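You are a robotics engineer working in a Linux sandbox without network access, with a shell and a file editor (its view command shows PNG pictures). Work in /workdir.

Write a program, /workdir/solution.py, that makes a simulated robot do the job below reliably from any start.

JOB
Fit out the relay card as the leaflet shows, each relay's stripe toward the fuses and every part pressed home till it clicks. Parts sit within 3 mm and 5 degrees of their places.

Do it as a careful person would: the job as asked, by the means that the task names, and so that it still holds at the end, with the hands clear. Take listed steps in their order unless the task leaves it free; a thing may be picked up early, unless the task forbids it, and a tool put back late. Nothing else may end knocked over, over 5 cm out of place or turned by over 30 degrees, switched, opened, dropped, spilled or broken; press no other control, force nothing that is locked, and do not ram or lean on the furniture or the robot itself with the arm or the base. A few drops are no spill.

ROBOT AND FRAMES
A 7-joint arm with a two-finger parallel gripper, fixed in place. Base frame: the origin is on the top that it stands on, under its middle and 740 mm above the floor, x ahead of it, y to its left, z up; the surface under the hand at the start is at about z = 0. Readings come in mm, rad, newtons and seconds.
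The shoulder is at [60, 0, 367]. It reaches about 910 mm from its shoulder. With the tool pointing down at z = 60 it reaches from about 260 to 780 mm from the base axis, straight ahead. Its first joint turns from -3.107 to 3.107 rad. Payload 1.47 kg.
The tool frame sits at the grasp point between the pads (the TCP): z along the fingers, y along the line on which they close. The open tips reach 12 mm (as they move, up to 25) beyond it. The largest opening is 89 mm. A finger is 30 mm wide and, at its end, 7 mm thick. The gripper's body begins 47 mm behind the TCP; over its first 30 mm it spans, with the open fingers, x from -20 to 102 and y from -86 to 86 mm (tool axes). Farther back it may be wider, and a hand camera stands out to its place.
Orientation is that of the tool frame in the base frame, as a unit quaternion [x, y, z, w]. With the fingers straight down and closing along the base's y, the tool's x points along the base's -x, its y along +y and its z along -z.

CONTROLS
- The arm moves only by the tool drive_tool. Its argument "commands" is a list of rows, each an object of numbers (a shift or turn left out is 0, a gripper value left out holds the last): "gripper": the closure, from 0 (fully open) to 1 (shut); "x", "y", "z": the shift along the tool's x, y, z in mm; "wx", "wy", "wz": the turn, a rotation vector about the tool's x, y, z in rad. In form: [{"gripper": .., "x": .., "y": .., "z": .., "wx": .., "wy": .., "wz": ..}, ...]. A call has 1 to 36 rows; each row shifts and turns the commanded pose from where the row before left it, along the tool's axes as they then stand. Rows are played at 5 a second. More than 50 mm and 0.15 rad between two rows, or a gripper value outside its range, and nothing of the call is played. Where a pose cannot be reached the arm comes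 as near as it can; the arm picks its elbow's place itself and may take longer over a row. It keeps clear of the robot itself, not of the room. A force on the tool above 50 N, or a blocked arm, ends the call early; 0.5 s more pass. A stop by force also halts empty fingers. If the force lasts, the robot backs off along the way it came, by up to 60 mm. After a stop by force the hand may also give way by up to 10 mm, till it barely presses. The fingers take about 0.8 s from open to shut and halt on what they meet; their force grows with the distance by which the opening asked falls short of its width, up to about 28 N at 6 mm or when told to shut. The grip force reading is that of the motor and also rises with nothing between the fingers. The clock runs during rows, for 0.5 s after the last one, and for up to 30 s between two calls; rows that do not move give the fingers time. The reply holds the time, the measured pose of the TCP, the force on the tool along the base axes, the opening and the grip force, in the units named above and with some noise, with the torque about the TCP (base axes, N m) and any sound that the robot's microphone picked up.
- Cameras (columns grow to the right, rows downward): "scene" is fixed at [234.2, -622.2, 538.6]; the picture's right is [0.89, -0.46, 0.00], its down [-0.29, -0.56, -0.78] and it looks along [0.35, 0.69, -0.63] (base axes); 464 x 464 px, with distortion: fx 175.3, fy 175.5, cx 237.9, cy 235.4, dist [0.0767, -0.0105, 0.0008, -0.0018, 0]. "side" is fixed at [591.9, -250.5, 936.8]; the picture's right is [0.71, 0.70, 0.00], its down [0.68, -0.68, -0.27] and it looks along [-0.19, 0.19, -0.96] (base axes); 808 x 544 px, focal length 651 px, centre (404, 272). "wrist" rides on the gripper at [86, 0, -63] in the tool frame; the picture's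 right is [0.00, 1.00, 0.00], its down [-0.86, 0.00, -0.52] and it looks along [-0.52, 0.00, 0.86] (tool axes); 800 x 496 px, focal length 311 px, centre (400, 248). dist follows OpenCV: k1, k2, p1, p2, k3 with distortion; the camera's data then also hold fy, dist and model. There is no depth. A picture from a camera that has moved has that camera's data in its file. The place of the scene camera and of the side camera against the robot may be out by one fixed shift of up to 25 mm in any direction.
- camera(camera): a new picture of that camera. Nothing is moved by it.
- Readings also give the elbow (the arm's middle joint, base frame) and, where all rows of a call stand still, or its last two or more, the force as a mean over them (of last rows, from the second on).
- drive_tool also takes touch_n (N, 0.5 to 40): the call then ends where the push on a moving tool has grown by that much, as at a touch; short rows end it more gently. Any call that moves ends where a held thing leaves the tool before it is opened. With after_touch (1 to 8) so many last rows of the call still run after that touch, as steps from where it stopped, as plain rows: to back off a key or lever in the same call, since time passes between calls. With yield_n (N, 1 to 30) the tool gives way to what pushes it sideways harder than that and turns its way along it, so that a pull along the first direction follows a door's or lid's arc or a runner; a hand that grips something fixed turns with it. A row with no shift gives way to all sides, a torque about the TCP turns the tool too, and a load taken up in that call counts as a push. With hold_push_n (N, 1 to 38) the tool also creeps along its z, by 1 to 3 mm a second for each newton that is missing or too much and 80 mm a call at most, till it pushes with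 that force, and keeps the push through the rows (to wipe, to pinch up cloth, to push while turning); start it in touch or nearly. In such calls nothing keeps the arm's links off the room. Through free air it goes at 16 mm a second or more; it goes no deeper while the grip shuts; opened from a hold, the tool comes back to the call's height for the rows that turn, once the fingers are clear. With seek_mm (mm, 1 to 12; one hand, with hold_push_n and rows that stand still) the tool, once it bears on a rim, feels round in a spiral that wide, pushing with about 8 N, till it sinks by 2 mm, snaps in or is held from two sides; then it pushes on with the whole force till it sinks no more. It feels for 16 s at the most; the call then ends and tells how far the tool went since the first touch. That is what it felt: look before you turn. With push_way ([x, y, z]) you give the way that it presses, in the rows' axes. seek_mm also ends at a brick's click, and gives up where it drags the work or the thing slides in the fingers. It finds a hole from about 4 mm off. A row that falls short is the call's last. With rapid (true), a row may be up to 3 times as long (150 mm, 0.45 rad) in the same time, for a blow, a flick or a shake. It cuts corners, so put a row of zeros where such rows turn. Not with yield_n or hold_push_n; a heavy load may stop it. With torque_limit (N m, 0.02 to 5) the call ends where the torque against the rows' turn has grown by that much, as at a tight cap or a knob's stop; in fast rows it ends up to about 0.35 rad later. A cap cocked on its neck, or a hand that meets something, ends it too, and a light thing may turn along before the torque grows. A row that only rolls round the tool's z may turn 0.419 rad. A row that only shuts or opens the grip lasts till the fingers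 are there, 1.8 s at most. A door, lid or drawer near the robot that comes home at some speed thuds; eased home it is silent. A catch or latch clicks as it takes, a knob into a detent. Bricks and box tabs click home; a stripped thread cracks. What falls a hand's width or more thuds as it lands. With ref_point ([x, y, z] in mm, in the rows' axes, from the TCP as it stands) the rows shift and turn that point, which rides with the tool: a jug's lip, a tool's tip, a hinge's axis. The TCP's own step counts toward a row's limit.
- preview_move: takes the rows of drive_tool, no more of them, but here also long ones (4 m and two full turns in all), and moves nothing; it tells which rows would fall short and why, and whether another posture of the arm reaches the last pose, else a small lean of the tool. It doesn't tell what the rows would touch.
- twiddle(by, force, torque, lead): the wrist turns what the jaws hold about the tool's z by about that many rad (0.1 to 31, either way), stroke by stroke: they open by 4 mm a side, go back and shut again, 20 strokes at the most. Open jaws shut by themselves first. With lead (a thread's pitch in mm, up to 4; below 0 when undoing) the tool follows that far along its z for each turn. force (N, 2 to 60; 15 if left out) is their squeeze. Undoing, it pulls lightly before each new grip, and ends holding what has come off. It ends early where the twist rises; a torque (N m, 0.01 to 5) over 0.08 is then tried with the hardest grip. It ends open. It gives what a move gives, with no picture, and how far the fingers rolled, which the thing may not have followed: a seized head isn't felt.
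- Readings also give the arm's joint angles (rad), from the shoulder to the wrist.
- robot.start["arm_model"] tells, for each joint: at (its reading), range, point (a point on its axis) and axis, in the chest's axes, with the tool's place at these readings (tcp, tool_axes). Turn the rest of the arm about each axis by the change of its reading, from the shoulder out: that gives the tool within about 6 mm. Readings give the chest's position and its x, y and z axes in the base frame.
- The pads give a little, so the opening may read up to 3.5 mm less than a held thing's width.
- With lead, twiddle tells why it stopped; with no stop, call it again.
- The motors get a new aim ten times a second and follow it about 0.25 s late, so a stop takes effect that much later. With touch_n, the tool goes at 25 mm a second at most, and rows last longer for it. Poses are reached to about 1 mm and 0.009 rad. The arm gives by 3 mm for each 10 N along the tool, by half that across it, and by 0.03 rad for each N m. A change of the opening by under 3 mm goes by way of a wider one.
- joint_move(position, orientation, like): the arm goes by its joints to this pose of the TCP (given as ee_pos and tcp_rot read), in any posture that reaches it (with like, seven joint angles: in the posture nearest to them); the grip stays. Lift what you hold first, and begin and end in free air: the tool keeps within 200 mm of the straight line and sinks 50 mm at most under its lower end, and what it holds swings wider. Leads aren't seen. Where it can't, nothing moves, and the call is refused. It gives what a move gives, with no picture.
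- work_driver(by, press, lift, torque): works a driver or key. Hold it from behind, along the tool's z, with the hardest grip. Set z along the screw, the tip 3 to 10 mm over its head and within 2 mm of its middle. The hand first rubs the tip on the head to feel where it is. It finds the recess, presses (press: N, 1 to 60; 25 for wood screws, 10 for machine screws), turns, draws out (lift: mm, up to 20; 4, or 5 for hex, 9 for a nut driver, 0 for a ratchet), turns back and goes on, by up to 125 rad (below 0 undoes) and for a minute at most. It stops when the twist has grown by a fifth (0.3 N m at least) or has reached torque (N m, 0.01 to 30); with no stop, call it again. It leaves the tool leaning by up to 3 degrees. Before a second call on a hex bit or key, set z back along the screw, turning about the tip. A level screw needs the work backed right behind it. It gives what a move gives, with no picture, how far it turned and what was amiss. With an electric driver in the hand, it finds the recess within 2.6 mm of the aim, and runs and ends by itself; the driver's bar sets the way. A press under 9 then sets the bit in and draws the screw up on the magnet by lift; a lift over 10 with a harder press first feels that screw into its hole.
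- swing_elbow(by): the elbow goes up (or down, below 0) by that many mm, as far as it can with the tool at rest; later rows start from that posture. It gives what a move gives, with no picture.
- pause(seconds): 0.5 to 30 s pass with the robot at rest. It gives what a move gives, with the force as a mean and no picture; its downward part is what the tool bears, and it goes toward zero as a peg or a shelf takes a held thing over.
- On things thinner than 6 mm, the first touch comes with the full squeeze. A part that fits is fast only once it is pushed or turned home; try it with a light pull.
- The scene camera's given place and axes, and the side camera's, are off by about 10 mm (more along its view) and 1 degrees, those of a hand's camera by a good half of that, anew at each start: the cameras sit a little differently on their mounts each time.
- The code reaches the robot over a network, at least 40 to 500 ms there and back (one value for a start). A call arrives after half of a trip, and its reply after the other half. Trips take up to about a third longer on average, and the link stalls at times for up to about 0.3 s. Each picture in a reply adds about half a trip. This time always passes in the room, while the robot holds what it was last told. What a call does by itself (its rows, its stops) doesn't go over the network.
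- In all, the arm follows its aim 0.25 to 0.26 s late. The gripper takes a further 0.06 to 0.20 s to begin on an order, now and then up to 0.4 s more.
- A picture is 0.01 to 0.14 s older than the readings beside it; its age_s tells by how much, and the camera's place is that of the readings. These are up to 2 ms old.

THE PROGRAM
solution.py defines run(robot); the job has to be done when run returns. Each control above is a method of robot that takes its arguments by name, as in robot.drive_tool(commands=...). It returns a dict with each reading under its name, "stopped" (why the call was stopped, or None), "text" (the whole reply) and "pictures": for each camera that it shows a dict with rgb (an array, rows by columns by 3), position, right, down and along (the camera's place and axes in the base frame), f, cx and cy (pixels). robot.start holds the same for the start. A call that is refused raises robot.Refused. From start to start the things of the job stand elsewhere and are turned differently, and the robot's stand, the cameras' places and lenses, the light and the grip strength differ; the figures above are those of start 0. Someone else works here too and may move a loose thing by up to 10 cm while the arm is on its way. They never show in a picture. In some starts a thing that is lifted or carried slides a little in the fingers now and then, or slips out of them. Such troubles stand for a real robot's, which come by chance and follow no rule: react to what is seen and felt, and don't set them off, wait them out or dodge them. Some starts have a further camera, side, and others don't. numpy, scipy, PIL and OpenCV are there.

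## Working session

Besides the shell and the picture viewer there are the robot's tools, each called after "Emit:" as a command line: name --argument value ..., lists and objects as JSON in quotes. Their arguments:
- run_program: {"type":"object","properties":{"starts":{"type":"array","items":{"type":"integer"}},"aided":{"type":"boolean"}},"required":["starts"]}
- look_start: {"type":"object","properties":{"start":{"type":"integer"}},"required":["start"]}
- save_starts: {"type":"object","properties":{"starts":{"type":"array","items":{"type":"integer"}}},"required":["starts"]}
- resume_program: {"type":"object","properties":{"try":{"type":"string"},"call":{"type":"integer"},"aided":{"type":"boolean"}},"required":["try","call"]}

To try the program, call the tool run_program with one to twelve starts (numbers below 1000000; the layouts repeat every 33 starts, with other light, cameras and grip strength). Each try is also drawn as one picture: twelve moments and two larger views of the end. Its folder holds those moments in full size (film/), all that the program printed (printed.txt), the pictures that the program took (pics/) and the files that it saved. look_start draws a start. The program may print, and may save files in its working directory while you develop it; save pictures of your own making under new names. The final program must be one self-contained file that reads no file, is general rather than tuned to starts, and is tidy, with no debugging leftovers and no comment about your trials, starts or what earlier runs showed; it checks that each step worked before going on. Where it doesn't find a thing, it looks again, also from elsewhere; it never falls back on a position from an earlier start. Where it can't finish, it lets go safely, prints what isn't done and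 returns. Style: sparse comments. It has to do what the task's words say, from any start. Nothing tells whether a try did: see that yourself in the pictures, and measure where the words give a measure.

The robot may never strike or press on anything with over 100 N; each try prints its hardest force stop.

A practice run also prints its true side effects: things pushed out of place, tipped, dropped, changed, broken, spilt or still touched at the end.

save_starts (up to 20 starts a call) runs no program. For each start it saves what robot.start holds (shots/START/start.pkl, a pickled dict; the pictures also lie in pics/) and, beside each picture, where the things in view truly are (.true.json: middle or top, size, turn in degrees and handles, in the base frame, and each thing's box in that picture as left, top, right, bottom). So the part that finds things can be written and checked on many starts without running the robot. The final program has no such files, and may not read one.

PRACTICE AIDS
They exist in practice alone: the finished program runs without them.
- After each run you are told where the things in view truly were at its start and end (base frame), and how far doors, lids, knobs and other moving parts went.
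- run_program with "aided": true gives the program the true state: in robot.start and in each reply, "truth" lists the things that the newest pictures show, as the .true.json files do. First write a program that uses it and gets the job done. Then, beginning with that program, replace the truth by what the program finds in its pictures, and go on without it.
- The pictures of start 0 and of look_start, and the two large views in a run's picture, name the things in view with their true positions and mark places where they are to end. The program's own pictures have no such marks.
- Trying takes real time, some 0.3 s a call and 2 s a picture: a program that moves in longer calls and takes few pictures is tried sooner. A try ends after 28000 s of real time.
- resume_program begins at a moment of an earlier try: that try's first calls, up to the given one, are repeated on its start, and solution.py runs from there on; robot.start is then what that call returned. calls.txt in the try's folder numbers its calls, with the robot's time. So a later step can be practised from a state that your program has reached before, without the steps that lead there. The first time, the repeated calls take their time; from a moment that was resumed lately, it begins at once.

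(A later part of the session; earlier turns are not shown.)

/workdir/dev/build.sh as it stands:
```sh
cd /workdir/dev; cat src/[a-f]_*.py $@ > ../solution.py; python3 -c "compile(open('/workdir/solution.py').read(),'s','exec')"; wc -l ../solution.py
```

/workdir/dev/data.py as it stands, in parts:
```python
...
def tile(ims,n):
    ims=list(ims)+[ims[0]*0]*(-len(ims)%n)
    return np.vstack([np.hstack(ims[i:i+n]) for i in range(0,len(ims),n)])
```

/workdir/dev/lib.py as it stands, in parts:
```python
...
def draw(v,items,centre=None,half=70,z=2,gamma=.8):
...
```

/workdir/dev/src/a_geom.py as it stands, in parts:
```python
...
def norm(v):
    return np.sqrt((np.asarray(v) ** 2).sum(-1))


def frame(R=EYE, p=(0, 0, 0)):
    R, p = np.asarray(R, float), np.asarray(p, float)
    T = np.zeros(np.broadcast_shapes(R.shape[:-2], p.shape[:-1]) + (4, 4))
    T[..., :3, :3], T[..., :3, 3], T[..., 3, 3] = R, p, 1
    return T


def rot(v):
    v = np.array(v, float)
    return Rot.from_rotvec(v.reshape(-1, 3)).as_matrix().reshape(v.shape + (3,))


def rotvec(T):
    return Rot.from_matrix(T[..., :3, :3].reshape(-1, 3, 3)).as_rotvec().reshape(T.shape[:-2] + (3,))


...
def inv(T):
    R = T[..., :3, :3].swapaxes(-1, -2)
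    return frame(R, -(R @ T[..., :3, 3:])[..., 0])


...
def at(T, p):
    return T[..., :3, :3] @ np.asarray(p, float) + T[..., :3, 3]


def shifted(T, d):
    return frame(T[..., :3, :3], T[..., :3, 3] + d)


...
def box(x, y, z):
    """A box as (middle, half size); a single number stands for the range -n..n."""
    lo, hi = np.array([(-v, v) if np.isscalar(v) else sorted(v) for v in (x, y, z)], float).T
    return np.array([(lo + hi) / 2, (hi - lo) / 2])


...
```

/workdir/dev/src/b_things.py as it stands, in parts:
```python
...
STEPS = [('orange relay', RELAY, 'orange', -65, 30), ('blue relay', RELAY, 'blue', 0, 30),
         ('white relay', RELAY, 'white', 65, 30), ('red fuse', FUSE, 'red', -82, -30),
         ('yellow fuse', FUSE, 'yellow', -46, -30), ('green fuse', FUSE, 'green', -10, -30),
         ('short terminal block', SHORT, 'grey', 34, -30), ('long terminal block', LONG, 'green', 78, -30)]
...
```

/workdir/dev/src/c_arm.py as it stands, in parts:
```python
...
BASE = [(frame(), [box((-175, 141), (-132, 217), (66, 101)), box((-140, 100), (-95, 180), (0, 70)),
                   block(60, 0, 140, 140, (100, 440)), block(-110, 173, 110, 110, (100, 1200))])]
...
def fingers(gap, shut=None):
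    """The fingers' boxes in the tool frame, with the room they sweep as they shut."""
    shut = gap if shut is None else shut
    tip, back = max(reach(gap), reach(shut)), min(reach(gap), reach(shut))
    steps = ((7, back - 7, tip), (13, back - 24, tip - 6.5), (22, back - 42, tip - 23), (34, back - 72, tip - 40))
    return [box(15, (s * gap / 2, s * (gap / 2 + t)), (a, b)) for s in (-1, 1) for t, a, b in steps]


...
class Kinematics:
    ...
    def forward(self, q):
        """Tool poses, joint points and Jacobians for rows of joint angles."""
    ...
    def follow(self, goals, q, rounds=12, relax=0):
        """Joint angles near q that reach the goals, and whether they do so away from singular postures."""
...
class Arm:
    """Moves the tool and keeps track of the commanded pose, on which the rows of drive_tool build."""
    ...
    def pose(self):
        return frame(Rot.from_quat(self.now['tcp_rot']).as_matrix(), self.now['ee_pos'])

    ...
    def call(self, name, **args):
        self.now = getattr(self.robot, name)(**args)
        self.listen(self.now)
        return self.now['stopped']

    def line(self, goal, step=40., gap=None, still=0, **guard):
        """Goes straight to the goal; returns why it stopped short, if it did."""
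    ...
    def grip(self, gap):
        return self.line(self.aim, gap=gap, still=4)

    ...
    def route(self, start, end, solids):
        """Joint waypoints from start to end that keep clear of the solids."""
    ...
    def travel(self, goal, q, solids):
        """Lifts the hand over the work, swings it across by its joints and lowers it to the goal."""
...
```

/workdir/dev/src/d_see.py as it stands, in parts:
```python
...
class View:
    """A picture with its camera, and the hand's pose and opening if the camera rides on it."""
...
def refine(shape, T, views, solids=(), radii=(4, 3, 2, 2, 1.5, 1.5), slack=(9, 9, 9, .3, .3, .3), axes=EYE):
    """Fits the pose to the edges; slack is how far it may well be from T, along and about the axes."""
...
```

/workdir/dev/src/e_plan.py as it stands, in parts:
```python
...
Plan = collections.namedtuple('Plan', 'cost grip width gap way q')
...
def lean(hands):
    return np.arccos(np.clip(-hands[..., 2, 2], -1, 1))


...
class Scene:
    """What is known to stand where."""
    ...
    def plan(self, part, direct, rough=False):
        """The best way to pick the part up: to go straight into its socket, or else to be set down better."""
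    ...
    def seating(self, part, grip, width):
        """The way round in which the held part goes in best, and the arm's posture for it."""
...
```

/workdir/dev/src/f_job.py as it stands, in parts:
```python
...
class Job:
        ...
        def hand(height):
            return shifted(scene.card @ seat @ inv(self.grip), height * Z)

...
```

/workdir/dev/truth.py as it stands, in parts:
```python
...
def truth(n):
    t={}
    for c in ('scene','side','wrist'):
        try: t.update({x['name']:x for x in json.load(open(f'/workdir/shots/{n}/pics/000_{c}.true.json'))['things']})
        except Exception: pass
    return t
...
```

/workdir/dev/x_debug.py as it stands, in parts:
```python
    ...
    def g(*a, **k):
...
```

```bash
cd /workdir/dev; cat data.py; cat > rl.py <<'E'
exec(open('/workdir/dev/lib.py').read())
def load(r):
    return pickle.load(open(r+'/log.pkl','rb'))
def scene_of(st,kin):
    S=Scene(kin,st['board'],10);S.card=st['card'];S.leaflet=st['leaflet']
    for p in S.parts: p.pose,p.home=st['parts'][p.name]
    return S
def view_of(d,n,st):
    w=d['views'][n];pic=dict(w['picture']);pic['rgb']=cv2.imdecode(pic['rgb'],1)
    v=View(pic,st['white']);v.hand=w['hand'];v.pose=v.hand@st['mount'];v.blinds=[(v.hand,fingers(w['gap']))];v.n=n;v.gap=w['gap']
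    v.truth={t['name']:t for t in pic['truth'] or []}
    return v
KIND={s[0]:(s[1],s[2]) for s in STEPS}
E
cat > t.py <<'E'
exec(open('/workdir/dev/rl.py').read())
for r in ('013_start0','013_start2'):
    d=load(r);first=True
    for l in d['log']:
        if l['f']=='pick': plan=Plan(*l['args'][2])
        if l['f']=='in_hand':
            name=l['args'][1][1];v=view_of(d,l['args'][3][1],l['state']);g=l['args'][2];o=l['out']
            t=v.truth.get(name)
            if first: print(t);first=False
            c=at(inv(v.hand),t['centre']) if t else None
            print(r[-1],name[:6],v.n,'prior',g[:3,3],'out',None if o is None else o[:3,3],None if o is None else np.degrees(rotvec(o@inv(plan.grip))),'true',c,'size',t and t.get('size'),'down',-v.hand[2,:3])
E
cd /workdir/runs; python3 ../dev/t.py
```

```text
import pickle,glob,cv2,numpy as np
def load(path):
    d=pickle.load(open(path+'/log.pkl','rb'))
    for l in d['log']: l['picture']['rgb']=cv2.imdecode(l['picture']['rgb'],1)
    return d
def runs(pat="01[1-2]",half=None): return sorted(glob.glob(f"/workdir/runs/{pat}_start*"))[slice(None) if half is None else slice(int(half),None,2)]
def tile(ims,n):
    ims=list(ims)+[ims[0]*0]*(-len(ims)%n)
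    return np.vstack([np.hstack(ims[i:i+n]) for i in range(0,len(ims),n)])
{'name': 'orange relay', 'centre': [404.0, 29.0, 123.0], 'size': [28.0, 28.0, 36.0], 'yaw': -45.0, 'tilt': 1, 'foot_top_z': [105.0, 142.0]}
0 orange 23 prior [-0.14  0.   19.64] out [-1.63 -0.04 21.14] [-0.15  0.87  0.05] true [-0.41  0.22 25.1 ] size [28.0, 28.0, 36.0] down [-0.  0.  1.]
0 orange 24 prior [-1.63 -0.04 21.14] out [-1.65 -0.02 21.09] [-0.26  0.74  0.11] true [-0.18  0.29 24.71] size [28.0, 28.0, 36.0] down [ 0.01 -0.    1.  ]
0 blue r 31 prior [ 0.07  0.   19.57] out [-1.33 -0.01 21.24] [ 0.2  -0.13 -0.15] true [ 0.39 -0.35 25.  ] size [28.0, 28.0, 36.0] down [ 0. -0.  1.]
0 blue r 32 prior [-1.33 -0.01 21.24] out [-1.26 -0.01 21.23] [ 0.31  0.01 -0.26] true [ 0.53  0.36 25.2 ] size [28.0, 28.0, 36.0] down [-0.  0.  1.]
0 blue r 33 prior [-1.26 -0.01 21.23] out [-1.21 -0.01 21.19] [ 0.34  0.18 -0.34] true [ 0.27 -0.36 25.3 ] size [28.0, 28.0, 36.0] down [-0.01 -0.01  1.  ]
{'name': 'orange relay', 'centre': [439.0, -7.0, 123.0], 'size': [28.0, 28.0, 36.0], 'yaw': -45.0, 'tilt': 1, 'foot_top_z': [105.0, 141.0]}
2 orange 19 prior [ 0.13  0.   18.96] out [-3.72  0.16 21.61] [ 0.03  1.54 -0.05] true [ 0.21 -0.04 23.7 ] size [28.0, 28.0, 36.0] down [-0.  0.  1.]
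2 orange 20 prior [-3.72  0.16 21.61] out [-3.71  0.2  21.6 ] [-0.02  1.42 -0.09] true [-0.08  0.63 23.81] size [28.0, 28.0, 36.0] down [0.03 0.   1.  ]
2 orange 27 prior [-0.01  0.   18.8 ] out [-2.17  0.05 23.57] [ 0.07  2.1  -0.03] true [ 0.25  0.69 26.7 ] size [28.0, 28.0, 36.0] down [0. 0. 1.]
2 orange 28 prior [-2.17  0.05 23.57] out [-2.16  0.06 23.56] [ 0.09  1.91 -0.05] true [ 0.39 -0.54 25.8 ] size [28.0, 28.0, 36.0] down [0.03 0.   1.  ]
2 orange 29 prior [-2.16  0.06 23.56] out [-2.14  0.05 23.56] [ 0.09  1.93 -0.05] true [ 0.25  0.6  26.21] size [28.0, 28.0, 36.0] down [ 0.04 -0.    1.  ]
2 blue r 60 prior [ 0.17  0.   22.07] out [-2.86  0.02 18.83] [  0.04 -26.03   0.  ] true [178.27 -58.74 107.47] size [28.0, 28.0, 36.0] down [0.13 0.   0.99]
2 blue r 61 prior [-2.86  0.02 18.83] out None None true [136.31 -57.43 123.19] size [28.0, 28.0, 36.0] down [-0.32  0.    0.95]
2 blue r 69 prior [-8.22  0.   32.36] out [-9.48 -0.09 35.88] [ 0.08  6.19 -0.14] true [-4.66 -0.22 35.75] size [28.0, 28.0, 36.0] down [ 0.71 -0.    0.71]
2 blue r 70 prior [-9.48 -0.09 35.88] out [-9.46 -0.09 35.86] [ 0.15  6.2  -0.21] true [-4.81  0.12 36.2 ] size [28.0, 28.0, 36.0] down [ 0.78 -0.01  0.63]
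2 white  94 prior [ 3.38  0.   21.62] out [ 3.24  0.06 21.63] [-0.08 -0.53  0.03] true [ 4.95  0.17 26.1 ] size [28.0, 28.0, 36.0] down [ 0.26 -0.    0.97]
2 white  95 prior [ 3.24  0.06 21.63] out [ 3.22  0.09 21.64] [-0.1  -0.45  0.03] true [ 4.93 -0.08 26.1 ] size [28.0, 28.0, 36.0] down [ 0.25 -0.    0.97]
2 red fu 106 prior [-12.31   0.    23.26] out [-12.21   0.03  23.45] [ 0.02  0.35 -0.01] true [-9.14  0.67 28.77] size [9.0, 29.0, 33.0] down [0.5  0.   0.87]
2 red fu 107 prior [-12.21   0.03  23.45] out [-12.25   0.06  23.52] [ 0.05  0.52 -0.02] true [-9.43 -0.01 29.14] size [9.0, 29.0, 33.0] down [ 0.5  -0.    0.86]
```

```bash
cd /workdir/dev; cat > t.py <<'E'
exec(open('/workdir/dev/rl.py').read())
ims=[]
for r,ns in (('013_start0',[23]),('013_start2',[19,69,106])):
    d=load(r)
    for l in d['log']:
        if l['f']=='in_hand' and l['args'][3][1] in ns:
            name=l['args'][1][1];v=view_of(d,l['args'][3][1],l['state']);g=l['args'][2];o=l['out'];k,c=KIND[name]
            for T in g,o: ims.append(draw(v,[(k.shape,v.hand@T)],(v.hand@g)[:3,3],70,3,.6))
cv2.imwrite('/workdir/dev/a.jpg',tile(ims,4))
E
cd /workdir/runs; python3 ../dev/t.py
```

```text
(no output)
```

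View /workdir/dev/a.jpg

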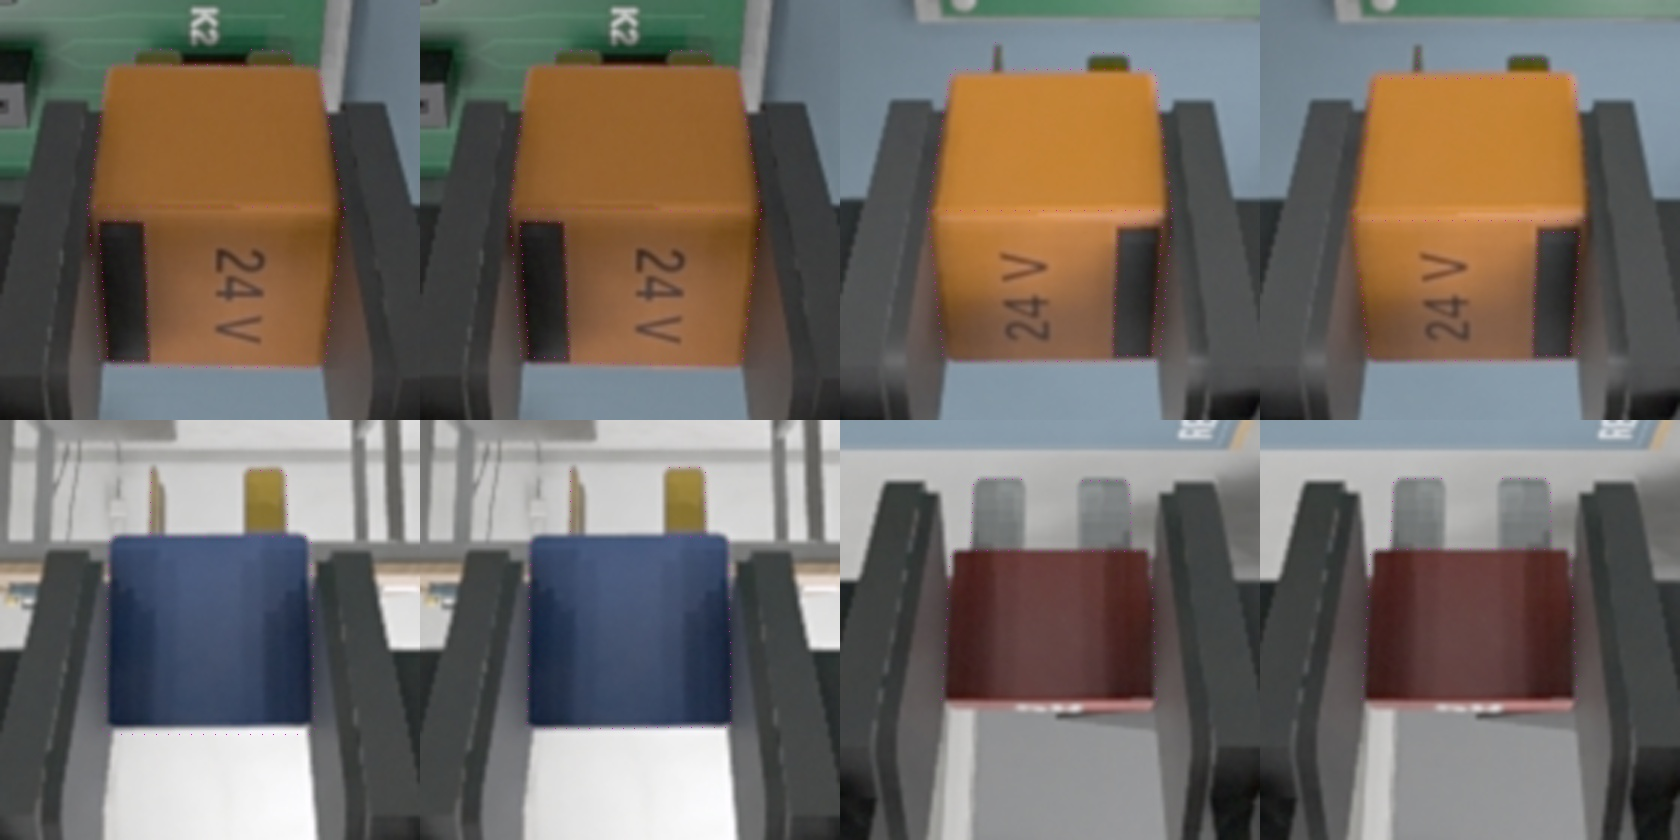

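```bash
cd /workdir/dev; cat > t.py <<'E'
exec(open('/workdir/dev/rl.py').read())
for r in ('013_start0','013_start2'):
    d=load(r)
    for l in d['log']:
        if l['f']=='insert': g0=None
        if l['f']=='in_hand':
            name=l['args'][1][1];v=view_of(d,l['args'][3][1],l['state']);g=l['args'][2];o=l['out'];k,col=KIND[name]
            if g0 is None: g0=g
            c=at(inv(v.hand),v.truth[name]['centre'])
            if norm(c)>60: continue
            s=''
            for narrow,sl in (0,4),(3,4),(3,1):
                v.blinds=[(v.hand,fingers(v.gap-narrow))]
                T=inv(v.hand)@refine(k.shape,v.hand@frame(o[:3,:3],g0[:3,3]),[v],[],(6,4,3,2,2,1.5,1.5),(sl,.2,sl,.005,.2,.005),v.hand[:3,:3])
                s+=' %s %4.1f |'%((at(T,-Z*k.legs/2)-c)[::2],np.degrees(rotvec(T@inv(g0)))[1])
            print(r[-1],name[:6],v.n,'pick err',(at(g0,-Z*k.legs/2)-c)[::2],s)
E
cd /workdir/runs; python3 ../dev/t.py
```

```text
0 orange 23 pick err [ 0.27 -0.45]  [-0.66  0.54]  0.8 | [-0.33  0.21]  0.8 | [-0.21  0.09]  0.7 |
0 orange 24 pick err [ 0.03 -0.06]  [-0.77  0.45]  0.2 | [-0.04 -0.2 ]  0.2 | [-0.04 -0.19]  0.2 |
0 blue r 31 pick err [-0.32 -0.43]  [-1.25  0.86]  0.1 | [-0.99  0.62]  0.1 | [-0.78  0.41]  0.1 |
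0 blue r 32 pick err [-0.46 -0.63]  [-1.64  0.9 ]  0.1 | [-1.37  0.64]  0.1 | [-1.13  0.41]  0.2 |
0 blue r 33 pick err [-0.21 -0.73]  [-1.28  0.73]  0.3 | [-1.02  0.47]  0.3 | [-0.81  0.27]  0.3 |
2 orange 19 pick err [-0.08  0.26]  [-1.56  1.35]  0.4 | [-1.43  1.22]  0.3 | [-1.13  0.93]  0.3 |
2 orange 20 pick err [0.21 0.15]  [-1.04  1.07]  0.5 | [-0.83  0.88]  0.5 | [-0.59  0.64]  0.5 |
2 orange 27 pick err [-0.26 -2.89]  [-0.98  0.89]  2.5 | [-0.83  0.75]  2.6 | [-0.13  0.  ]  2.5 |
2 orange 28 pick err [-0.4 -2. ]  [-0.74  1.52]  2.7 | [-0.53  1.32]  2.8 | [-0.02  0.75]  2.7 |
2 orange 29 pick err [-0.26 -2.41]  [-0.65  1.15]  2.6 | [-0.42  0.94]  2.8 | [0.12 0.33]  2.7 |
2 blue r 69 pick err [-0.03  0.14]  [-0.98  2.39]  1.9 | [-0.78  2.03]  1.3 | [-0.51  1.13] -1.0 |
2 blue r 70 pick err [ 0.13 -0.3 ]  [-0.74  1.83]  1.7 | [-0.46  1.22]  0.4 | [-0.15  0.41] -1.6 |
2 white  94 pick err [-0.27  0.35]  [-0.71  0.59] -0.6 | [-0.48  0.36] -0.6 | [-0.46  0.34] -0.6 |
2 white  95 pick err [-0.25  0.35]  [-0.5   0.43] -0.5 | [-0.28  0.21] -0.5 | [-0.3   0.22] -0.5 |
2 red fu 106 pick err [-0.17 -0.31]  [-1.81  1.8 ]  2.2 | [-0.32  0.2 ]  0.8 | [-0.05 -0.09]  0.6 |
2 red fu 107 pick err [ 0.12 -0.68]  [-1.4   1.29]  2.1 | [-0.1 -0.1]  0.9 | [ 0.23 -0.45]  0.6 |
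```

```bash
cd /workdir/dev; cat > t.py <<'E'
exec(open('/workdir/dev/rl.py').read())
d=load('/workdir/runs/013_start0');kin=Kinematics(d['start'])
print(np.array(d['start']['arm_model']['range']))
for l in d['log']:
    if l['f']=='pick' and l['args'][1][1]=='white relay':
        plan=Plan(*l['args'][2]);S=scene_of(l['state'],kin);p=S.parts[2]
        hand=p.pose@inv(plan.grip);pose=p.pose;p.pose=None
        seat,q=S.seating(p,plan.grip,plan.width)
        pickle.dump((hand,plan.q,S.card@seat@inv(plan.grip),q),open('x5.pkl','wb'));print(hand,plan.q,q);break
import re
exec(open('src/f_job.py').read().split('class Lookout')[0])
open('x_exp.py','w').write('''
HAND,Q0,GOAL,Q1=[np.array(x) for x in %r]
def run(robot):
    np.set_printoptions(precision=2,suppress=True,linewidth=200)
    arm=Arm(robot);kin=arm.kin
    arm.grip(42);arm.travel(shifted(HAND,50*Z),Q0,BASE);arm.line(HAND,5,touch_n=4);arm.grip(0);arm.line(shifted(HAND,90*Z),10)
    print(arm.gap,arm.q)
    def go(q):
        T=kin.forward(q[None])[0][0]
        try: arm.call('joint_move',position=T[:3,3].tolist(),like=q.tolist(),orientation=Rot.from_matrix(T[:3,:3]).as_quat().tolist());arm.aim=T;r='ok '
        except robot.Refused as e: r='REF '+str(e)[:20]
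        return r
    q0=arm.q;q1=kin.follow(shifted(GOAL,110*Z)[None],Q1[None])[0][0]
    mid=(q0+q1)/2
    def show(a,b):
        T=kin.forward(np.linspace(a,b,21))[0]
        return 'lean %%s z %%s'%%(np.degrees(lean(T[::5])).round(),T[::5,2,3].round())
    way=arm.route(q0,q1,BASE+[(frame(),[box(2000,2000,(-50,70))])])
    print(np.array(way))
    def bis(q,depth):
        a=arm.q;r=go(q);print(' '*depth,r,q,show(a,q),'now',arm.q)
        if r[0]=='R':
            if depth>3: return False
            return bis((a+q)/2,depth+1) and bis(q,depth+1)
        return True
    for q in way:
        if not bis(q,0): break
    print('tilt tests',arm.gap)
    home=arm.q
    arm.line(shifted(arm.aim,60*Z));home=arm.q;H=arm.aim
    for ax,a in (Y,.4),(Y,.8),(Y,1.1),(X,.8),(Z,2.5):
        q,ok=kin.follow((H@frame(rot(a*ax)))[None],home[None],25)
        print(ax,a,ok,go(q[0]),q[0],show(home,q[0]),go(home))
    r=robot.preview_move(commands=[dict(x=100.,wz=1.),dict(z=900.)]);print({k:v for k,v in r.items() if k not in('truth','pictures')})
''' % ([x.tolist() for x in pickle.load(open('x5.pkl','rb'))],))
E
python3 t.py; sh build.sh x_exp.py
```

```text
[[-3.05  3.05]
 [-2.02  2.06]
 [-3.05  3.05]
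 [-0.05  3.16]
 [-3.05  3.05]
 [-1.66  3.11]
 [-3.05  3.05]]
[[  0.5    0.86  -0.   270.53]
 [  0.86  -0.5   -0.    49.76]
 [ -0.    -0.    -1.    51.52]
 [  0.     0.     0.     1.  ]] [ 0.45  0.36 -0.47  2.7  -2.23 -0.19  1.21] [-0.18  0.43  0.04  2.35 -0.04  0.37 -0.9 ]
1434 ../solution.py
```

Emit:
run_program --starts '[0]' --aided true

```text
start 0: the program ran to its end; ended at 48 s after 26 calls; force stops 0; side effects: rc relay white is still touched; picture: runs/014_start0/film.png
truly, at the start (base frame, mm): orange relay middle [484.0, 74.0, 27.0], turned -175.0 degrees; blue relay middle [439.0, 111.0, 27.0], turned 144.0 degrees; white relay middle [270.0, 50.0, 27.0], turned -31.0 degrees; red fuse middle [573.0, -3.0, 14.0], turned -162.0 degrees; yellow fuse middle [652.0, -62.0, 14.0], turned -25.0 degrees; green fuse middle [555.0, -291.0, 14.0], turned 10.0 degrees; short terminal block middle [680.0, -220.0, 22.0], turned -175.0 degrees; long terminal block middle [515.0, -239.0, 22.0], turned -173.0 degrees; relay card middle [428.0, -39.0, 25.0], turned -45.0 degrees; relay kit board middle [453.0, -14.0, 12.0], turned -45.0 degrees
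truly, at the end (base frame, mm): orange relay middle [484.0, 74.0, 27.0], turned -175.0 degrees; blue relay middle [439.0, 111.0, 27.0], turned 144.0 degrees; white relay middle [496.0, -61.0, 218.0], turned -45.0 degrees; red fuse middle [573.0, -3.0, 14.0], turned -164.0 degrees; yellow fuse middle [652.0, -62.0, 14.0], turned 106.0 degrees; green fuse middle [555.0, -291.0, 14.0], turned 10.0 degrees; short terminal block middle [680.0, -220.0, 22.0], turned -175.0 degrees; long terminal block middle [515.0, -239.0, 22.0], turned -173.0 degrees; relay card middle [428.0, -39.0, 25.0], turned -45.0 degrees; relay kit board middle [453.0, -14.0, 12.0], turned -45.0 degrees; relay card leaflet middle [640.0, 173.0, 133.0], turned -45.0 degrees
28.1 [ 1.5   0.21 -1.42  2.63 -2.72 -0.52  1.82]
[[ 0.65  0.17 -0.68  2.49 -1.37  0.08  0.45]
 [-0.21  0.13  0.06  2.34 -0.01  0.67 -0.92]]
 REF it found no way ther [ 0.65  0.17 -0.68  2.49 -1.37  0.08  0.45] lean [ 0. 12. 22. 28. 31.] z [141. 136. 145. 160. 174.] now [ 1.5   0.21 -1.42  2.63 -2.72 -0.52  1.82]
  ok  [ 1.08  0.19 -1.05  2.56 -2.04 -0.22  1.13] lean [ 0.  6. 12. 17. 22.] z [141. 137. 136. 139. 145.] now [ 1.06  0.18 -1.03  2.57 -2.02 -0.21  1.1 ]
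  REF it found no way ther [ 0.65  0.17 -0.68  2.49 -1.37  0.08  0.45] lean [22. 25. 28. 30. 31.] z [145. 152. 160. 167. 174.] now [ 1.06  0.18 -1.03  2.57 -2.02 -0.21  1.1 ]
   ok  [ 0.85  0.18 -0.86  2.53 -1.69 -0.07  0.78] lean [22. 24. 25. 27. 28.] z [145. 148. 152. 156. 160.] now [ 0.8   0.17 -0.8   2.53 -1.68 -0.06  0.76]
   ok  [ 0.65  0.17 -0.68  2.49 -1.37  0.08  0.45] lean [28. 29. 30. 30. 31.] z [159. 163. 167. 171. 174.] now [ 0.62  0.17 -0.65  2.48 -1.37  0.08  0.46]
 ok  [-0.21  0.13  0.06  2.34 -0.01  0.67 -0.92] lean [31. 29. 23. 13.  0.] z [174. 183. 184. 182. 183.] now [-0.2   0.13  0.06  2.34 -0.01  0.67 -0.92]
tilt tests 28.1
[0. 1. 0.] 0.4 [ True] ok  [-0.22 -0.08 -0.03  2.46  0.6   0.64 -1.5 ] lean [ 0.  6. 12. 18. 23.] z [244. 242. 242. 242. 243.] ok 
[0. 1. 0.] 0.8 [ True] ok  [-0.15 -0.06 -0.25  2.52  1.23  0.77 -2.16] lean [ 0. 13. 25. 36. 46.] z [244. 235. 234. 238. 243.] ok 
[0. 1. 0.] 1.1 [ True] ok  [-0.17  0.05 -0.39  2.53  1.5   1.08 -2.5 ] lean [ 0. 17. 34. 49. 63.] z [244. 221. 216. 226. 243.] ok 
[1. 0. 0.] 0.8 [ True] ok  [-0.31  0.58 -0.02  1.55  0.33  1.75 -1.19] lean [ 0. 11. 23. 34. 46.] z [244. 236. 233. 236. 243.] ok 
[0. 0. 1.] 2.5 [ True] ok  [-0.18  0.01  0.04  2.28 -0.    0.85  1.57] lean [0. 0. 0. 0. 0.] z [244. 244. 244. 243. 243.] ok 
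{'stopped': None, 'text': 'would fall short: row 2 (row 2: joint 2 at its end (1 is at the shoulder); short by 302.0 mm and 0.0 rad; no clear posture reaches the last pose from here)', 'would fall short': 'row 2 (row 2: joint 2 at its end (1 is at the shoulder); short by 302.0 mm and 0.0 rad; no clear posture reaches the last pose from here)'}
```

```bash
cd /workdir; grep -v 'agreement\|snap V\|  rate' runs/013_start2/trace.txt | grep -v 'drive n2  \|REFUSED' | cut -c1-190 | sed -n 40,175p
```

```text
   still_there  orange relay
   =still_there -> True 2s
   #72 drive n6 4 [422.8 113.5  79.3] F [-0.3  0.2  0.2] g 42.0 0.1  
   #73 drive n7 4 [422.4 113.7  56.3] F [-0.4 -0.4  0.4] g 42.0 0.1  
   #76 drive n3 4 [422.3 113.2  51. ] F [0.6 0.3 0.7] g 42.0 0.1  
   #81 drive n5  [421.8 114.2  50.6] F [ 0.3  0.3 -0.1] g 27.9 28.0  
   #82 drive n10 12 [422.4 113.1 101.3] F [ 0.  -0.9  0.2] g 27.9 28.2  
  insert  orange relay
   in_hand  orange relay T[ 0.1  0.  19. ] r[180.   0.   0.] V19 -> T[-3.7  0.2 21.6] r[-180.     0.1    2.4] 5s
   follow_card  [V19] -> True 0s
   #87 drive n6  [441.9  -9.1  99.8] F [ 0.   0.1 -0.2] g 27.9 27.9  
   in_hand  orange relay T[-3.7  0.2 21.6] r[-180.     0.1    2.4] V20 -> T[-3.7  0.2 21.6] r[180.   -0.1  -2.2] 5s
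   follow_card  [V20] -> True 0s
   #89 drive n4 8 [442.8  -9.   88.9] F [ 0.   0.  -0.8] g 27.9 27.6  
   #95 drive n14 9 [442.5  -9.2  82.8] F [-0.2  0.3  1.3] g 27.9 27.9 stopped in row 9: the force on the tool changed by as much as was aske 
   drive_home  orange relay 75.34
    #96 drive n15 16.7 [442.3  -9.4  82.7] F [-1.5 -1.   2.1] g 27.9 27.3 stopped in row 8: the force on the tool changed by as much as was aske 
    #97 drive n18 23.9 [441.8  -9.   82.6] F [-1.3 -0.8  1.6] g 27.9 27.9 stopped in row 13: the force on the tool changed by as much as was ask 
    let_go  37.00
     #98 drive n5  [442.3  -9.7  82.4] F [ 0.  -0.3  0.7] g 36.8 0.0  
  inspect  orange relay
   follow_card  [V21 V22] -> True 0s
   misfit  orange relay -> 10.97 0s
  =inspect -> False 16s
 =attempt -> False 221s
 attempt  orange relay
  locate  orange relay
   follow_card  [V23 V24 V25] orange relay -> True 0s
   search  orange [440.3  -7.8  64.2] [V23 V24 V25] .. -> [T[441.6  -8.9  63.8] r[ -0.9   0.7 -45. ] 1.22 0.66] 5s
  =locate -> [V23 V24 V25] 25s
  plan  orange relay True -> Plan c0.4 w28 g42 tilt0 at[ 0.   0.  19.1] way[0. 0. 1.] 3s
  pick  orange relay Plan c0.4 w28 g42 tilt0 at[ 0.   0.  19.1] way[0. 0. 1.]
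   still_there  orange relay
   =still_there -> True 2s
   #121 drive n6 4 [442.8  -8.2 110.6] F [-1.  -0.1 -0.3] g 41.7 0.1  
   #122 drive n7 4 [441.9  -9.4  86.4] F [-0.3  0.1  0.5] g 41.7 0.1  
   #127 drive n3 4 [441.8  -8.9  82.6] F [-1.  -0.2 -0.1] g 41.7 0.0  
   #128 drive n5  [441.8  -8.9  82.6] F [ 0.3 -0.4  0. ] g 28.0 28.0  
   #129 drive n10 12 [442.4  -7.5 133. ] F [ 0.6  0.1 -0.5] g 28.0 28.2  
  insert  orange relay
   in_hand  orange relay T[-0.   0.  18.8] r[180.   0.   0.] V27 -> T[-2.2  0.1 23.6] r[-179.9    0.     3.3] 5s
   follow_card  [V27] -> True 0s
   in_hand  orange relay T[-2.2  0.1 23.6] r[-179.9    0.     3.3] V28 -> T[-2.2  0.1 23.6] r[-179.9    0.1    3. ] 5s
   follow_card  [V28] -> True 0s
   #136 drive n4 8 [440.9  -8.4  90.8] F [0.4 0.1 0. ] g 28.0 28.4  
   #139 drive n14 9 [441.4  -8.3  85.7] F [-0.9 -0.2  0.8] g 28.0 28.2 stopped in row 9: the force on the tool changed by as much as was aske 
   in_hand  orange relay T[-2.2  0.1 23.6] r[-179.9    0.1    3. ] V29 -> T[-2.1  0.  23.6] r[-179.9    0.1    3. ] 5s
   follow_card  [V29] -> True 0s
   #142 drive n4 8 [441.9  -8.2  91.1] F [ 0.6 -1.  -0.2] g 28.0 28.6  
   #148 drive n14 9 [441.8  -8.7  85.6] F [ 0.5 -0.7  1.6] g 28.0 28.0 stopped in row 9: the force on the tool changed by as much as was aske 
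   #154 drive n14 9 [442.3  -8.7  85.7] F [ 0.9 -0.1  0.2] g 28.0 27.5 stopped in row 9: the force on the tool changed by as much as was aske 
   #160 drive n14 9 [439.9  -6.9  81. ] F [ 0.  -1.2  1. ] g 28.0 28.0 stopped in row 13: the force on the tool changed by as much as was ask 
   drive_home  orange relay 77.32
    #161 drive n11 17.0 [439.9  -6.5  75.7] F [-6.3 -2.2 14.7] g 28.0 28.6  snap
    let_go  37.00
     #163 drive n5  [439.5  -5.9  76.2] F [-0.2  0.2 -0.3] g 36.7 0.0  
  inspect  orange relay
   follow_card  [V30 V31] -> True 0s
   misfit  orange relay -> 1.01 0s
  =inspect -> True 20s
 =attempt -> True 194s
 attempt  blue relay
  locate  blue relay
   search  blue [294.   29.9  31.6] [V32 V33 V34] .. -> [T[294.2  30.   31.8] r[-0.1 -2.1 96.1] 0.97 0.55] 4s
  =locate -> [V32 V33 V34] 31s
  plan  blue relay True -> Plan c1.6 w28 g42 tilt8 at[ 0.   0.  21.9] way[-0. -0.  1.] 3s
  pick  blue relay Plan c1.6 w28 g42 tilt8 at[ 0.   0.  21.9] way[-0. -0.  1.]
   still_there  blue relay
   =still_there -> True 2s
   #191 drive n6 4 [293.4  26.6  81.1] F [ 0.3 -0.6  0.3] g 41.8 0.1  
   #192 drive n7 4 [294.5  26.4  56.6] F [-0.2  0.8 -0.6] g 41.8 0.0  
   #197 drive n3 4 [295.7  26.8  53.3] F [-0.8 -0.8  0. ] g 41.8 0.0  
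   #202 drive n5  [294.1  26.3  53.3] F [ 0.4 -0.8 -0.4] g 28.1 27.8  
   #203 drive n10 12 [293.7  27.6 101.7] F [-0.3 -0.3 -1.1] g 28.1 27.3  
  insert  blue relay
   !! insert Unreachable('the arm cannot swing there')
  !! attempt Unreachable('the arm cannot swing there')
 set_down 
  #205 drive n26 3 [293.7  27.3  53.1] F [ 0.4 -0.8  1.5] g 28.1 28.4 stopped in row 26: the force on the tool changed by as much as was ask 
  let_go  40.10
   #206 drive n5  [293.7  27.3  53.1] F [ 0.2  0.  -0.7] g 40.1 0.1  
   #207 drive n5  [291.9  28.1  97.8] F [-0.3 -0.3 -0.3] g 40.1 0.0  
 attempt  blue relay
  locate  blue relay
   search  blue [293.9  30.9  31.7] [V36 V37 V38] .. -> [T[294.1  30.8  31.8] r[-0.7 -1.8 96.1] 1.28 0.73] 4s
  =locate -> [V36 V37 V38] 33s
  plan  blue relay True -> Plan c1.6 w28 g42 tilt8 at[ 0.   0.  21.9] way[-0. -0.  1.] 4s
  pick  blue relay Plan c1.6 w28 g42 tilt8 at[ 0.   0.  21.9] way[-0. -0.  1.]
   still_there  blue relay
   =still_there -> True 2s
   #229 drive n6 4 [292.6  27.4  81.6] F [0.2 0.6 0.3] g 42.4 0.1  
   #230 drive n7 4 [293.8  28.   57.9] F [ 0.4 -0.4 -0.5] g 42.4 0.0  
   #235 drive n3 4 [294.2  27.4  54.2] F [-0.3 -0.5 -0.1] g 42.4 0.0  
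   #239 drive n5  [294.1  27.9  53.7] F [-0.6  0.1  1.6] g 28.3 27.4  
   #240 drive n10 12 [291.7  28.2 103.7] F [-0.1 -1.1 -0.6] g 28.3 27.8  
  insert  blue relay
   !! insert Unreachable('the arm cannot swing there')
  !! attempt Unreachable('the arm cannot swing there')
 set_down 
  #242 drive n26 3 [292.5  27.7  53.7] F [-0.6 -0.4  1.8] g 27.9 27.8 stopped in row 26: the force on the tool changed by as much as was ask 
  let_go  39.90
   #243 drive n5  [292.5  27.7  53.7] F [-0.4  0.3  0. ] g 39.8 0.1  
   #244 drive n5  [290.9  26.6  98.9] F [ 0.  -0.6 -0.2] g 39.8 0.0  
 attempt  blue relay
  locate  blue relay
   search  blue [292.9  30.6  31.8] [V40 V41 V42] .. -> [T[292.5  30.3  31.6] r[ 0.1 -1.5 95.6] 1.28 0.77] 3s
  =locate -> [V40 V41 V42] 29s
  plan  blue relay True -> Plan c1.5 w28 g42 tilt8 at[ 0.   0.  21.9] way[-0. -0.  1.] 3s
  pick  blue relay Plan c1.5 w28 g42 tilt8 at[ 0.   0.  21.9] way[-0. -0.  1.]
   still_there  blue relay
   =still_there -> True 2s
   #266 drive n6 4 [292.3  27.7  81. ] F [0.3 0.5 0.7] g 41.7 0.1  
   #267 drive n7 4 [292.2  27.4  56.6] F [-0.2 -0.5 -0.3] g 41.7 0.1  
   #272 drive n3 4 [292.2  27.5  53.1] F [ 0.2  0.6 -0.2] g 41.7 0.0  
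   #274 drive n5  [292.5  26.9  53.2] F [-1.   0.7  0.6] g 28.0 28.4  
   #275 drive n10 12 [291.9  26.5 102.8] F [ 1.1 -0.1 -0.1] g 28.0 28.2  
  insert  blue relay
   !! insert Unreachable('the arm cannot swing there')
  !! attempt Unreachable('the arm cannot swing there')
 set_down 
  #277 drive n26 3 [291.9  25.8  53.3] F [0.7 0.6 1.7] g 28.0 27.9 stopped in row 26: the force on the tool changed by as much as was ask 
  let_go  40.00
   #278 drive n5  [291.9  25.8  53.2] F [ 0.5 -0.7 -0.2] g 39.9 0.1  
   #279 drive n5  [290.9  25.2  98.2] F [-0.1 -0.4  0.5] g 39.9 0.1  
 attempt  blue relay
  locate  blue relay
   search  blue [292.   29.2  31.8] [V44 V45 V46] .. -> [T[292.2  29.4  32. ] r[-0.2 -1.3 95.7] 1.12 0.64] 3s
  =locate -> [V44 V45 V46] 28s
  plan  blue relay True -> Plan c1.5 w28 g42 tilt8 at[ 0.   0.  21.9] way[-0. -0.  1.] 4s
  pick  blue relay Plan c1.5 w28 g42 tilt8 at[ 0.   0.  21.9] way[-0. -0.  1.]
   still_there  blue relay
   =still_there -> True 2s
   #301 drive n6 4 [292.   26.1  81.9] F [-0.4 -0.3  0.1] g 42.1 0.1  
   #302 drive n7 4 [292.5  26.4  56.7] F [-0.2  0.3  0.2] g 42.1 0.1  
   #307 drive n3 4 [292.5  26.   54.7] F [ 0.  -0.4  0.2] g 42.1 0.1  
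   #309 drive n5  [292.3  26.6  53.1] F [-0.1  0.   0. ] g 27.9 28.7  
```

```bash
cd /workdir; grep -v 'agreement\|snap V\|  rate' runs/013_start2/trace.txt | grep -v 'drive n2  \|REFUSED' | cut -c1-220 | awk 'NR>175' | grep -v 'still_there\|=locate\|drive n[3-7] 4' | sed -n 1,150p
```

```text
   #310 drive n10 12 [291.9  26.3 103.3] F [ 0.3 -0.2  0.3] g 27.9 27.3  
  insert  blue relay
   !! insert Unreachable('the arm cannot swing there')
  !! attempt Unreachable('the arm cannot swing there')
 set_down 
  #312 drive n26 3 [290.6  24.8  53. ] F [-0.5 -0.8 -0.2] g 27.9 27.7 stopped in row 26: the force on the tool changed by as much as was ask 
  let_go  39.90
   #313 drive n5  [290.6  24.8  53. ] F [-0.5  1.   0. ] g 40.0 0.1  
   #314 drive n5  [290.3  25.5  98.4] F [1.  0.1 1.1] g 40.0 0.1  
 attempt  blue relay
  locate  blue relay
   search  blue [290.6  27.6  31.7] [V48 V49 V50] .. -> [T[290.9  27.8  32. ] r[-0.1 -2.1 95.7] 1.09 0.54] 3s
  plan  blue relay True -> Plan c1.6 w28 g42 tilt8 at[ 0.   0.  21.9] way[-0. -0.  1.] 3s
  pick  blue relay Plan c1.6 w28 g42 tilt8 at[ 0.   0.  21.9] way[-0. -0.  1.]
   #344 drive n5  [291.1  24.   54.1] F [ 0.2 -0.7  1.7] g 27.8 28.4  
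   #345 drive n10 12 [290.2  25.3 104.1] F [-0.6  0.4 -0.7] g 27.8 28.2  
  insert  blue relay
   !! insert Unreachable('the arm cannot swing there')
  !! attempt Unreachable('the arm cannot swing there')
 set_down 
  #347 drive n26 3 [290.1  24.7  54. ] F [ 0.6 -0.5  0.8] g 27.8 27.8 stopped in row 26: the force on the tool changed by as much as was ask 
  let_go  39.80
   #348 drive n5  [290.1  24.7  54. ] F [-0.8  0.4 -0.3] g 39.9 0.0  
 attempt  blue relay
  locate  blue relay
   search  blue [290.2  28.2  32.6] [V52 V53 V54] .. -> [T[290.3  28.2  31.9] r[-0.2 -1.8 95.6] 1.29 0.75] 3s
  plan  blue relay True -> Plan c1.6 w28 g42 tilt8 at[ 0.   0.  21.9] way[-0. -0.  1.] 3s
  pick  blue relay Plan c1.6 w28 g42 tilt8 at[ 0.   0.  21.9] way[-0. -0.  1.]
   #382 drive n5  [290.  25.  54.] F [ 0.2 -0.1  0.4] g 28.0 28.1  
   #383 drive n10 12 [288.8  25.4 103.8] F [-0.3 -0.1 -1. ] g 28.0 28.2  
  insert  blue relay
   !! insert Unreachable('the arm cannot swing there')
  !! attempt Unreachable('the arm cannot swing there')
 set_down 
  #385 drive n26 3 [287.7  24.6  54.3] F [0.  0.1 1.8] g 28.0 27.9 stopped in row 26: the force on the tool changed by as much as was ask 
  let_go  40.00
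   #386 drive n5  [289.1  24.3  54.3] F [ 0.6 -0.9 -0.4] g 39.8 0.0  
   #387 drive n5  [285.2  25.1  98.9] F [0.1 0.3 0.4] g 39.8 0.0  
 attempt  blue relay
  locate  blue relay
   search  blue [287.9  27.8  32.2] [V56 V57 V58] .. -> [T[288.9  28.   31.9] r[ 0.8 -1.5 96.4] 1.14 0.68] 3s
  plan  blue relay True -> Plan c1.5 w28 g42 tilt8 at[ 0.   0.  21.9] way[-0. -0.  1.] 3s
  pick  blue relay Plan c1.5 w28 g42 tilt8 at[ 0.   0.  21.9] way[-0. -0.  1.]
   #415 drive n5  [289.1  24.8  54.4] F [ 0.   0.5 -0.1] g 28.2 27.9  
   #416 drive n10 12 [286.7  25.3 102.9] F [-1.  -0.7  0.7] g 0.3 20.9  
  insert  blue relay
   in_hand  blue relay T[ 0.2  0.  22.1] r[  -0.  -172.5   -0. ] V60 -> T[-2.9  0.  18.8] r[ -0.  161.5   0.1] 4s
   follow_card  [V60] -> True 0s
   #423 drive n6  [486.9 -55.1  96.4] F [0.8 0.5 0.1] g 0.3 22.3  
   in_hand  blue relay T[-2.9  0.  18.8] r[ -0.  161.5   0.1] V61 -> None 4s
   !! insert Trouble('it sits badly in the fingers')
  !! attempt Trouble('it sits badly in the fingers')
 attempt  blue relay
  locate  blue relay
   follow_card  [V62 V63 V64] blue relay -> True 0s
   search  blue [484.6 -52.8  25. ] [V62 V63 V64] .. -> [T[488.4 -55.2  26.6] r[-7.8  2.  45.6] -1.16 0.00] 9s
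   search  green [560.8 -51.8  13.7] [V62 V63 V64] .. -> [T[561.3 -51.6  13.2] r[ 98.7  45.2 -98. ] 1.57 0.68] 1s
   hunt  [V62 V63 V64]
    search  blue [328.   22.6  27.8] [V64 V63] .. 4 -> [T[330.   21.2  22.2] r[84.5 38.9 40.2] 1.45 0.13] 3s
    search  blue [302.5  36.8  15.8] [V63] .. 4 -> [T[317.9  25.7  15.7] r[86.  40.7 38.6] 0.42 0.34] 1s
   search  blue [330.   21.2  22.2] [V65 V66 V67] .. -> [T[330.8  20.3  22.8] r[83.8 39.8 40.4] 1.21 1.02] 5s
  plan  blue relay True -> Plan c7.2 w28 g42 tilt45 at[-8.   0.  32.4] way[-0. -0.  1.] 1s
  pick  blue relay Plan c7.2 w28 g42 tilt45 at[-8.   0.  32.4] way[-0. -0.  1.]
   #468 drive n5  [343.7   8.8  51.5] F [ 0.7 -0.3  0.2] g 27.9 27.7  
   #469 drive n10 12 [344.    8.8 100. ] F [ 0.6 -0.1 -0.2] g 27.9 28.2  
  insert  blue relay
   in_hand  blue relay T[-8.2  0.  32.4] r[-100.8 -100.8   41.8] V69 -> T[-9.5 -0.1 35.9] r[-96.8 -96.6  46.2] 4s
   follow_card  [V69] -> True 0s
   #474 drive n7  [508.9 -26.8  93. ] F [ 0.5 -0.2 -0.3] g 27.9 28.2  
   in_hand  blue relay T[-9.5 -0.1 35.9] r[-96.8 -96.6  46.2] V70 -> T[-9.5 -0.1 35.9] r[-96.8 -96.5  46.1] 4s
   follow_card  [V70] -> True 0s
   #476 drive n4 8 [508.8 -28.   82.8] F [-0.3  0.5  0.2] g 27.9 27.4  
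   #480 drive n14 9 [509.3 -28.7  75.4] F [-1.6 -0.1  1.2] g 27.9 27.6 stopped in row 10: the force on the tool changed by as much as was ask 
   drive_home  blue relay 68.94
    #481 drive n14 16.8 [509.4 -28.7  73.6] F [-2.5 -0.2  2.1] g 27.9 27.8 stopped in row 11: the force on the tool changed by as much as was ask 
    #482 drive n15 23.9 [509.8 -28.3  73.2] F [-2.4 -1.   1.5] g 27.9 27.7 stopped in row 12: the force on the tool changed by as much as was ask 
    let_go  37.00
     #483 drive n5  [509.7 -28.3  73.2] F [-0.1 -0.4 -0.4] g 37.0 0.0  
  inspect  blue relay
   follow_card  [V71 V72] -> True 0s
   misfit  blue relay -> 2.95 0s
  =inspect -> False 14s
 =attempt -> False 177s
 attempt  blue relay
  locate  blue relay
   follow_card  [V73 V74 V75] blue relay -> True 0s
   search  blue [484.5 -50.9  54.5] [V73 V74 V75] .. -> [T[487.6 -50.2  59.2] r[ -7.7   4.1 -44.3] 1.42 0.80] 4s
   search  green [561.3 -51.6  13.2] [V73 V74 V75] .. -> [T[561.2 -51.8  13.1] r[ 98.7  44.4 -98. ] 1.68 0.82] 1s
  press  blue relay
   #508 drive n32 32 [482.8 -54.4  91.7] F [-1.5  0.1  3.1] g 0.1 21.7 stopped in row 32: the force on the tool changed by as much as was ask snap
  inspect  blue relay
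   follow_card  [V76 V77] -> True 0s
   misfit  blue relay -> 1.02 0s
  =inspect -> True 15s
 =attempt -> True 56s
 attempt  white relay
  locate  white relay
   search  white [188.3 214.1  23.4] [V78 V79 V80] .. -> [T[188.1 213.9  22.9] r[  0.6   0.  -75.6] 0.97 0.48] 4s
   search  grey [207.5 218.3  16. ] [V78 V79 V80] .. -> [T[202.2 217.3  15.5] r[-172.1  -16.1   12.9] -0.32 0.00] 2s
   hunt  [V78 V79 V80]
    search  grey [740.8 -74.    5.8] [V80] .. 4 -> [T[728.4 -72.9  14.8] r[91.7 30.6 16.5] 0.82 0.77] 1s
    search  grey [706.9 -57.   15.8] [V80] .. 4 -> [T[704.3 -47.8  20.5] r[110.5 -34.7  42.3] 0.82 0.79] 1s
    search  grey [ 882.  -345.7   39.8] [V80] .. 4 -> [T[ 885.9 -344.2   45.8] r[87.3 35.4 30.2] 0.65 0.61] 1s
  plan  white relay True -> Plan c1.8 w28 g42 tilt8 at[ 0.   0.  21.9] way[ 0. -0.  1.] 1s
  pick  white relay Plan c1.8 w28 g42 tilt8 at[ 0.   0.  21.9] way[ 0. -0.  1.]
   #535 drive n4  [185.4 213.6  93.7] F [-0.8 -0.3  0.4] g 41.5 0.0  
   #548 drive n5  [185.6 213.2  44.5] F [0.5 0.2 0. ] g 27.9 27.8  
   #549 drive n10 12 [185.4 212.7  94.7] F [ 1.2 -0.3  0.2] g 27.9 27.6  
  insert  white relay
   !! insert Unreachable('the arm cannot swing there')
  !! attempt Unreachable('the arm cannot swing there')
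 set_down 
  #551 drive n26 3 [187.2 214.   50.3] F [ 0.4 -0.1  0.3] g 27.9 27.8  
  #552 drive n15 2.5 [186.1 214.   44.5] F [0.5 0.1 1.2] g 27.9 28.1 stopped in row 9: the force on the tool changed by as much as was aske 
  let_go  39.90
   #553 drive n5  [186.1 213.9  44.5] F [ 0.6 -1.  -0.6] g 40.2 0.0  
   #554 drive n5  [187.  213.1  90.5] F [-0.1  0.   1. ] g 40.2 0.1  
 attempt  white relay
  locate  white relay
   search  white [188.6 214.8  22.9] [V82 V83 V84] .. -> [T[188.5 214.4  22.6] r[  0.3   0.4 -75.2] 1.40 0.92] 3s
  plan  white relay True -> Plan c1.7 w28 g42 tilt8 at[ 0.   0.  21.9] way[ 0. -0.  1.] 1s
  pick  white relay Plan c1.7 w28 g42 tilt8 at[ 0.   0.  21.9] way[ 0. -0.  1.]
   #574 drive n4  [185.7 213.4  94.4] F [ 0.1  0.  -1. ] g 42.3 0.0  
   #580 drive n5  [185.8 213.3  44.8] F [ 0.  -0.7  0.6] g 28.4 27.6  
   #581 drive n10 12 [186.2 213.1  94.4] F [-0.6 -0.3 -0.6] g 28.4 28.1  
  insert  white relay
   !! insert Unreachable('the arm cannot swing there')
  !! attempt Unreachable('the arm cannot swing there')
 set_down 
  #583 drive n26 3 [185.7 214.2  52.1] F [ 0.5 -0.1 -0.8] g 28.4 27.0  
  #584 drive n15 2.5 [186.1 214.3  44.6] F [0.2 0.1 0.8] g 28.4 28.2 stopped in row 9: the force on the tool changed by as much as was aske 
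  let_go  40.40
   #585 drive n5  [186.9 213.5  44.7] F [-0.1  0.  -0.8] g 40.6 0.1  
   #586 drive n5  [188.  213.7  90. ] F [-0.7  0.2 -0.3] g 40.6 0.0  
 attempt  white relay
  locate  white relay
   search  white [188.8 215.1  22.5] [V86 V87 V88] .. -> [T[188.8 215.   22.5] r[  0.5   0.8 -75.5] 1.40 0.85] 3s
  plan  white relay True -> Plan c1.2 w28 g42 tilt0 at[ 0.   0.  19.1] way[ 0. -0.  1.] 1s
  pick  white relay Plan c1.2 w28 g42 tilt0 at[ 0.   0.  19.1] way[ 0. -0.  1.]
   #606 drive n4  [188.9 213.4  90.3] F [0.3 0.2 0.4] g 41.8 0.1  
   #613 drive n5  [189.  215.4  41.7] F [ 0.5 -0.1  0. ] g 27.9 27.6  
   #614 drive n10 12 [189.4 215.7  91.9] F [ 0.2 -0.7 -0.8] g 27.9 28.1  
  insert  white relay
   !! insert Unreachable('the arm cannot swing there')
  !! attempt Unreachable('the arm cannot swing there')
 set_down 
  #616 drive n26 3 [189.5 214.8  46.6] F [-0.5 -0.2  0. ] g 27.9 27.6  
  #617 drive n15 2.5 [188.9 214.6  41.8] F [-0.3 -0.2  0.9] g 27.9 28.3 stopped in row 7: the force on the tool changed by as much as was aske 
  let_go  39.90
   #618 drive n5  [188.9 214.6  41.7] F [-0.4  0.2 -0.1] g 40.1 0.0  
```

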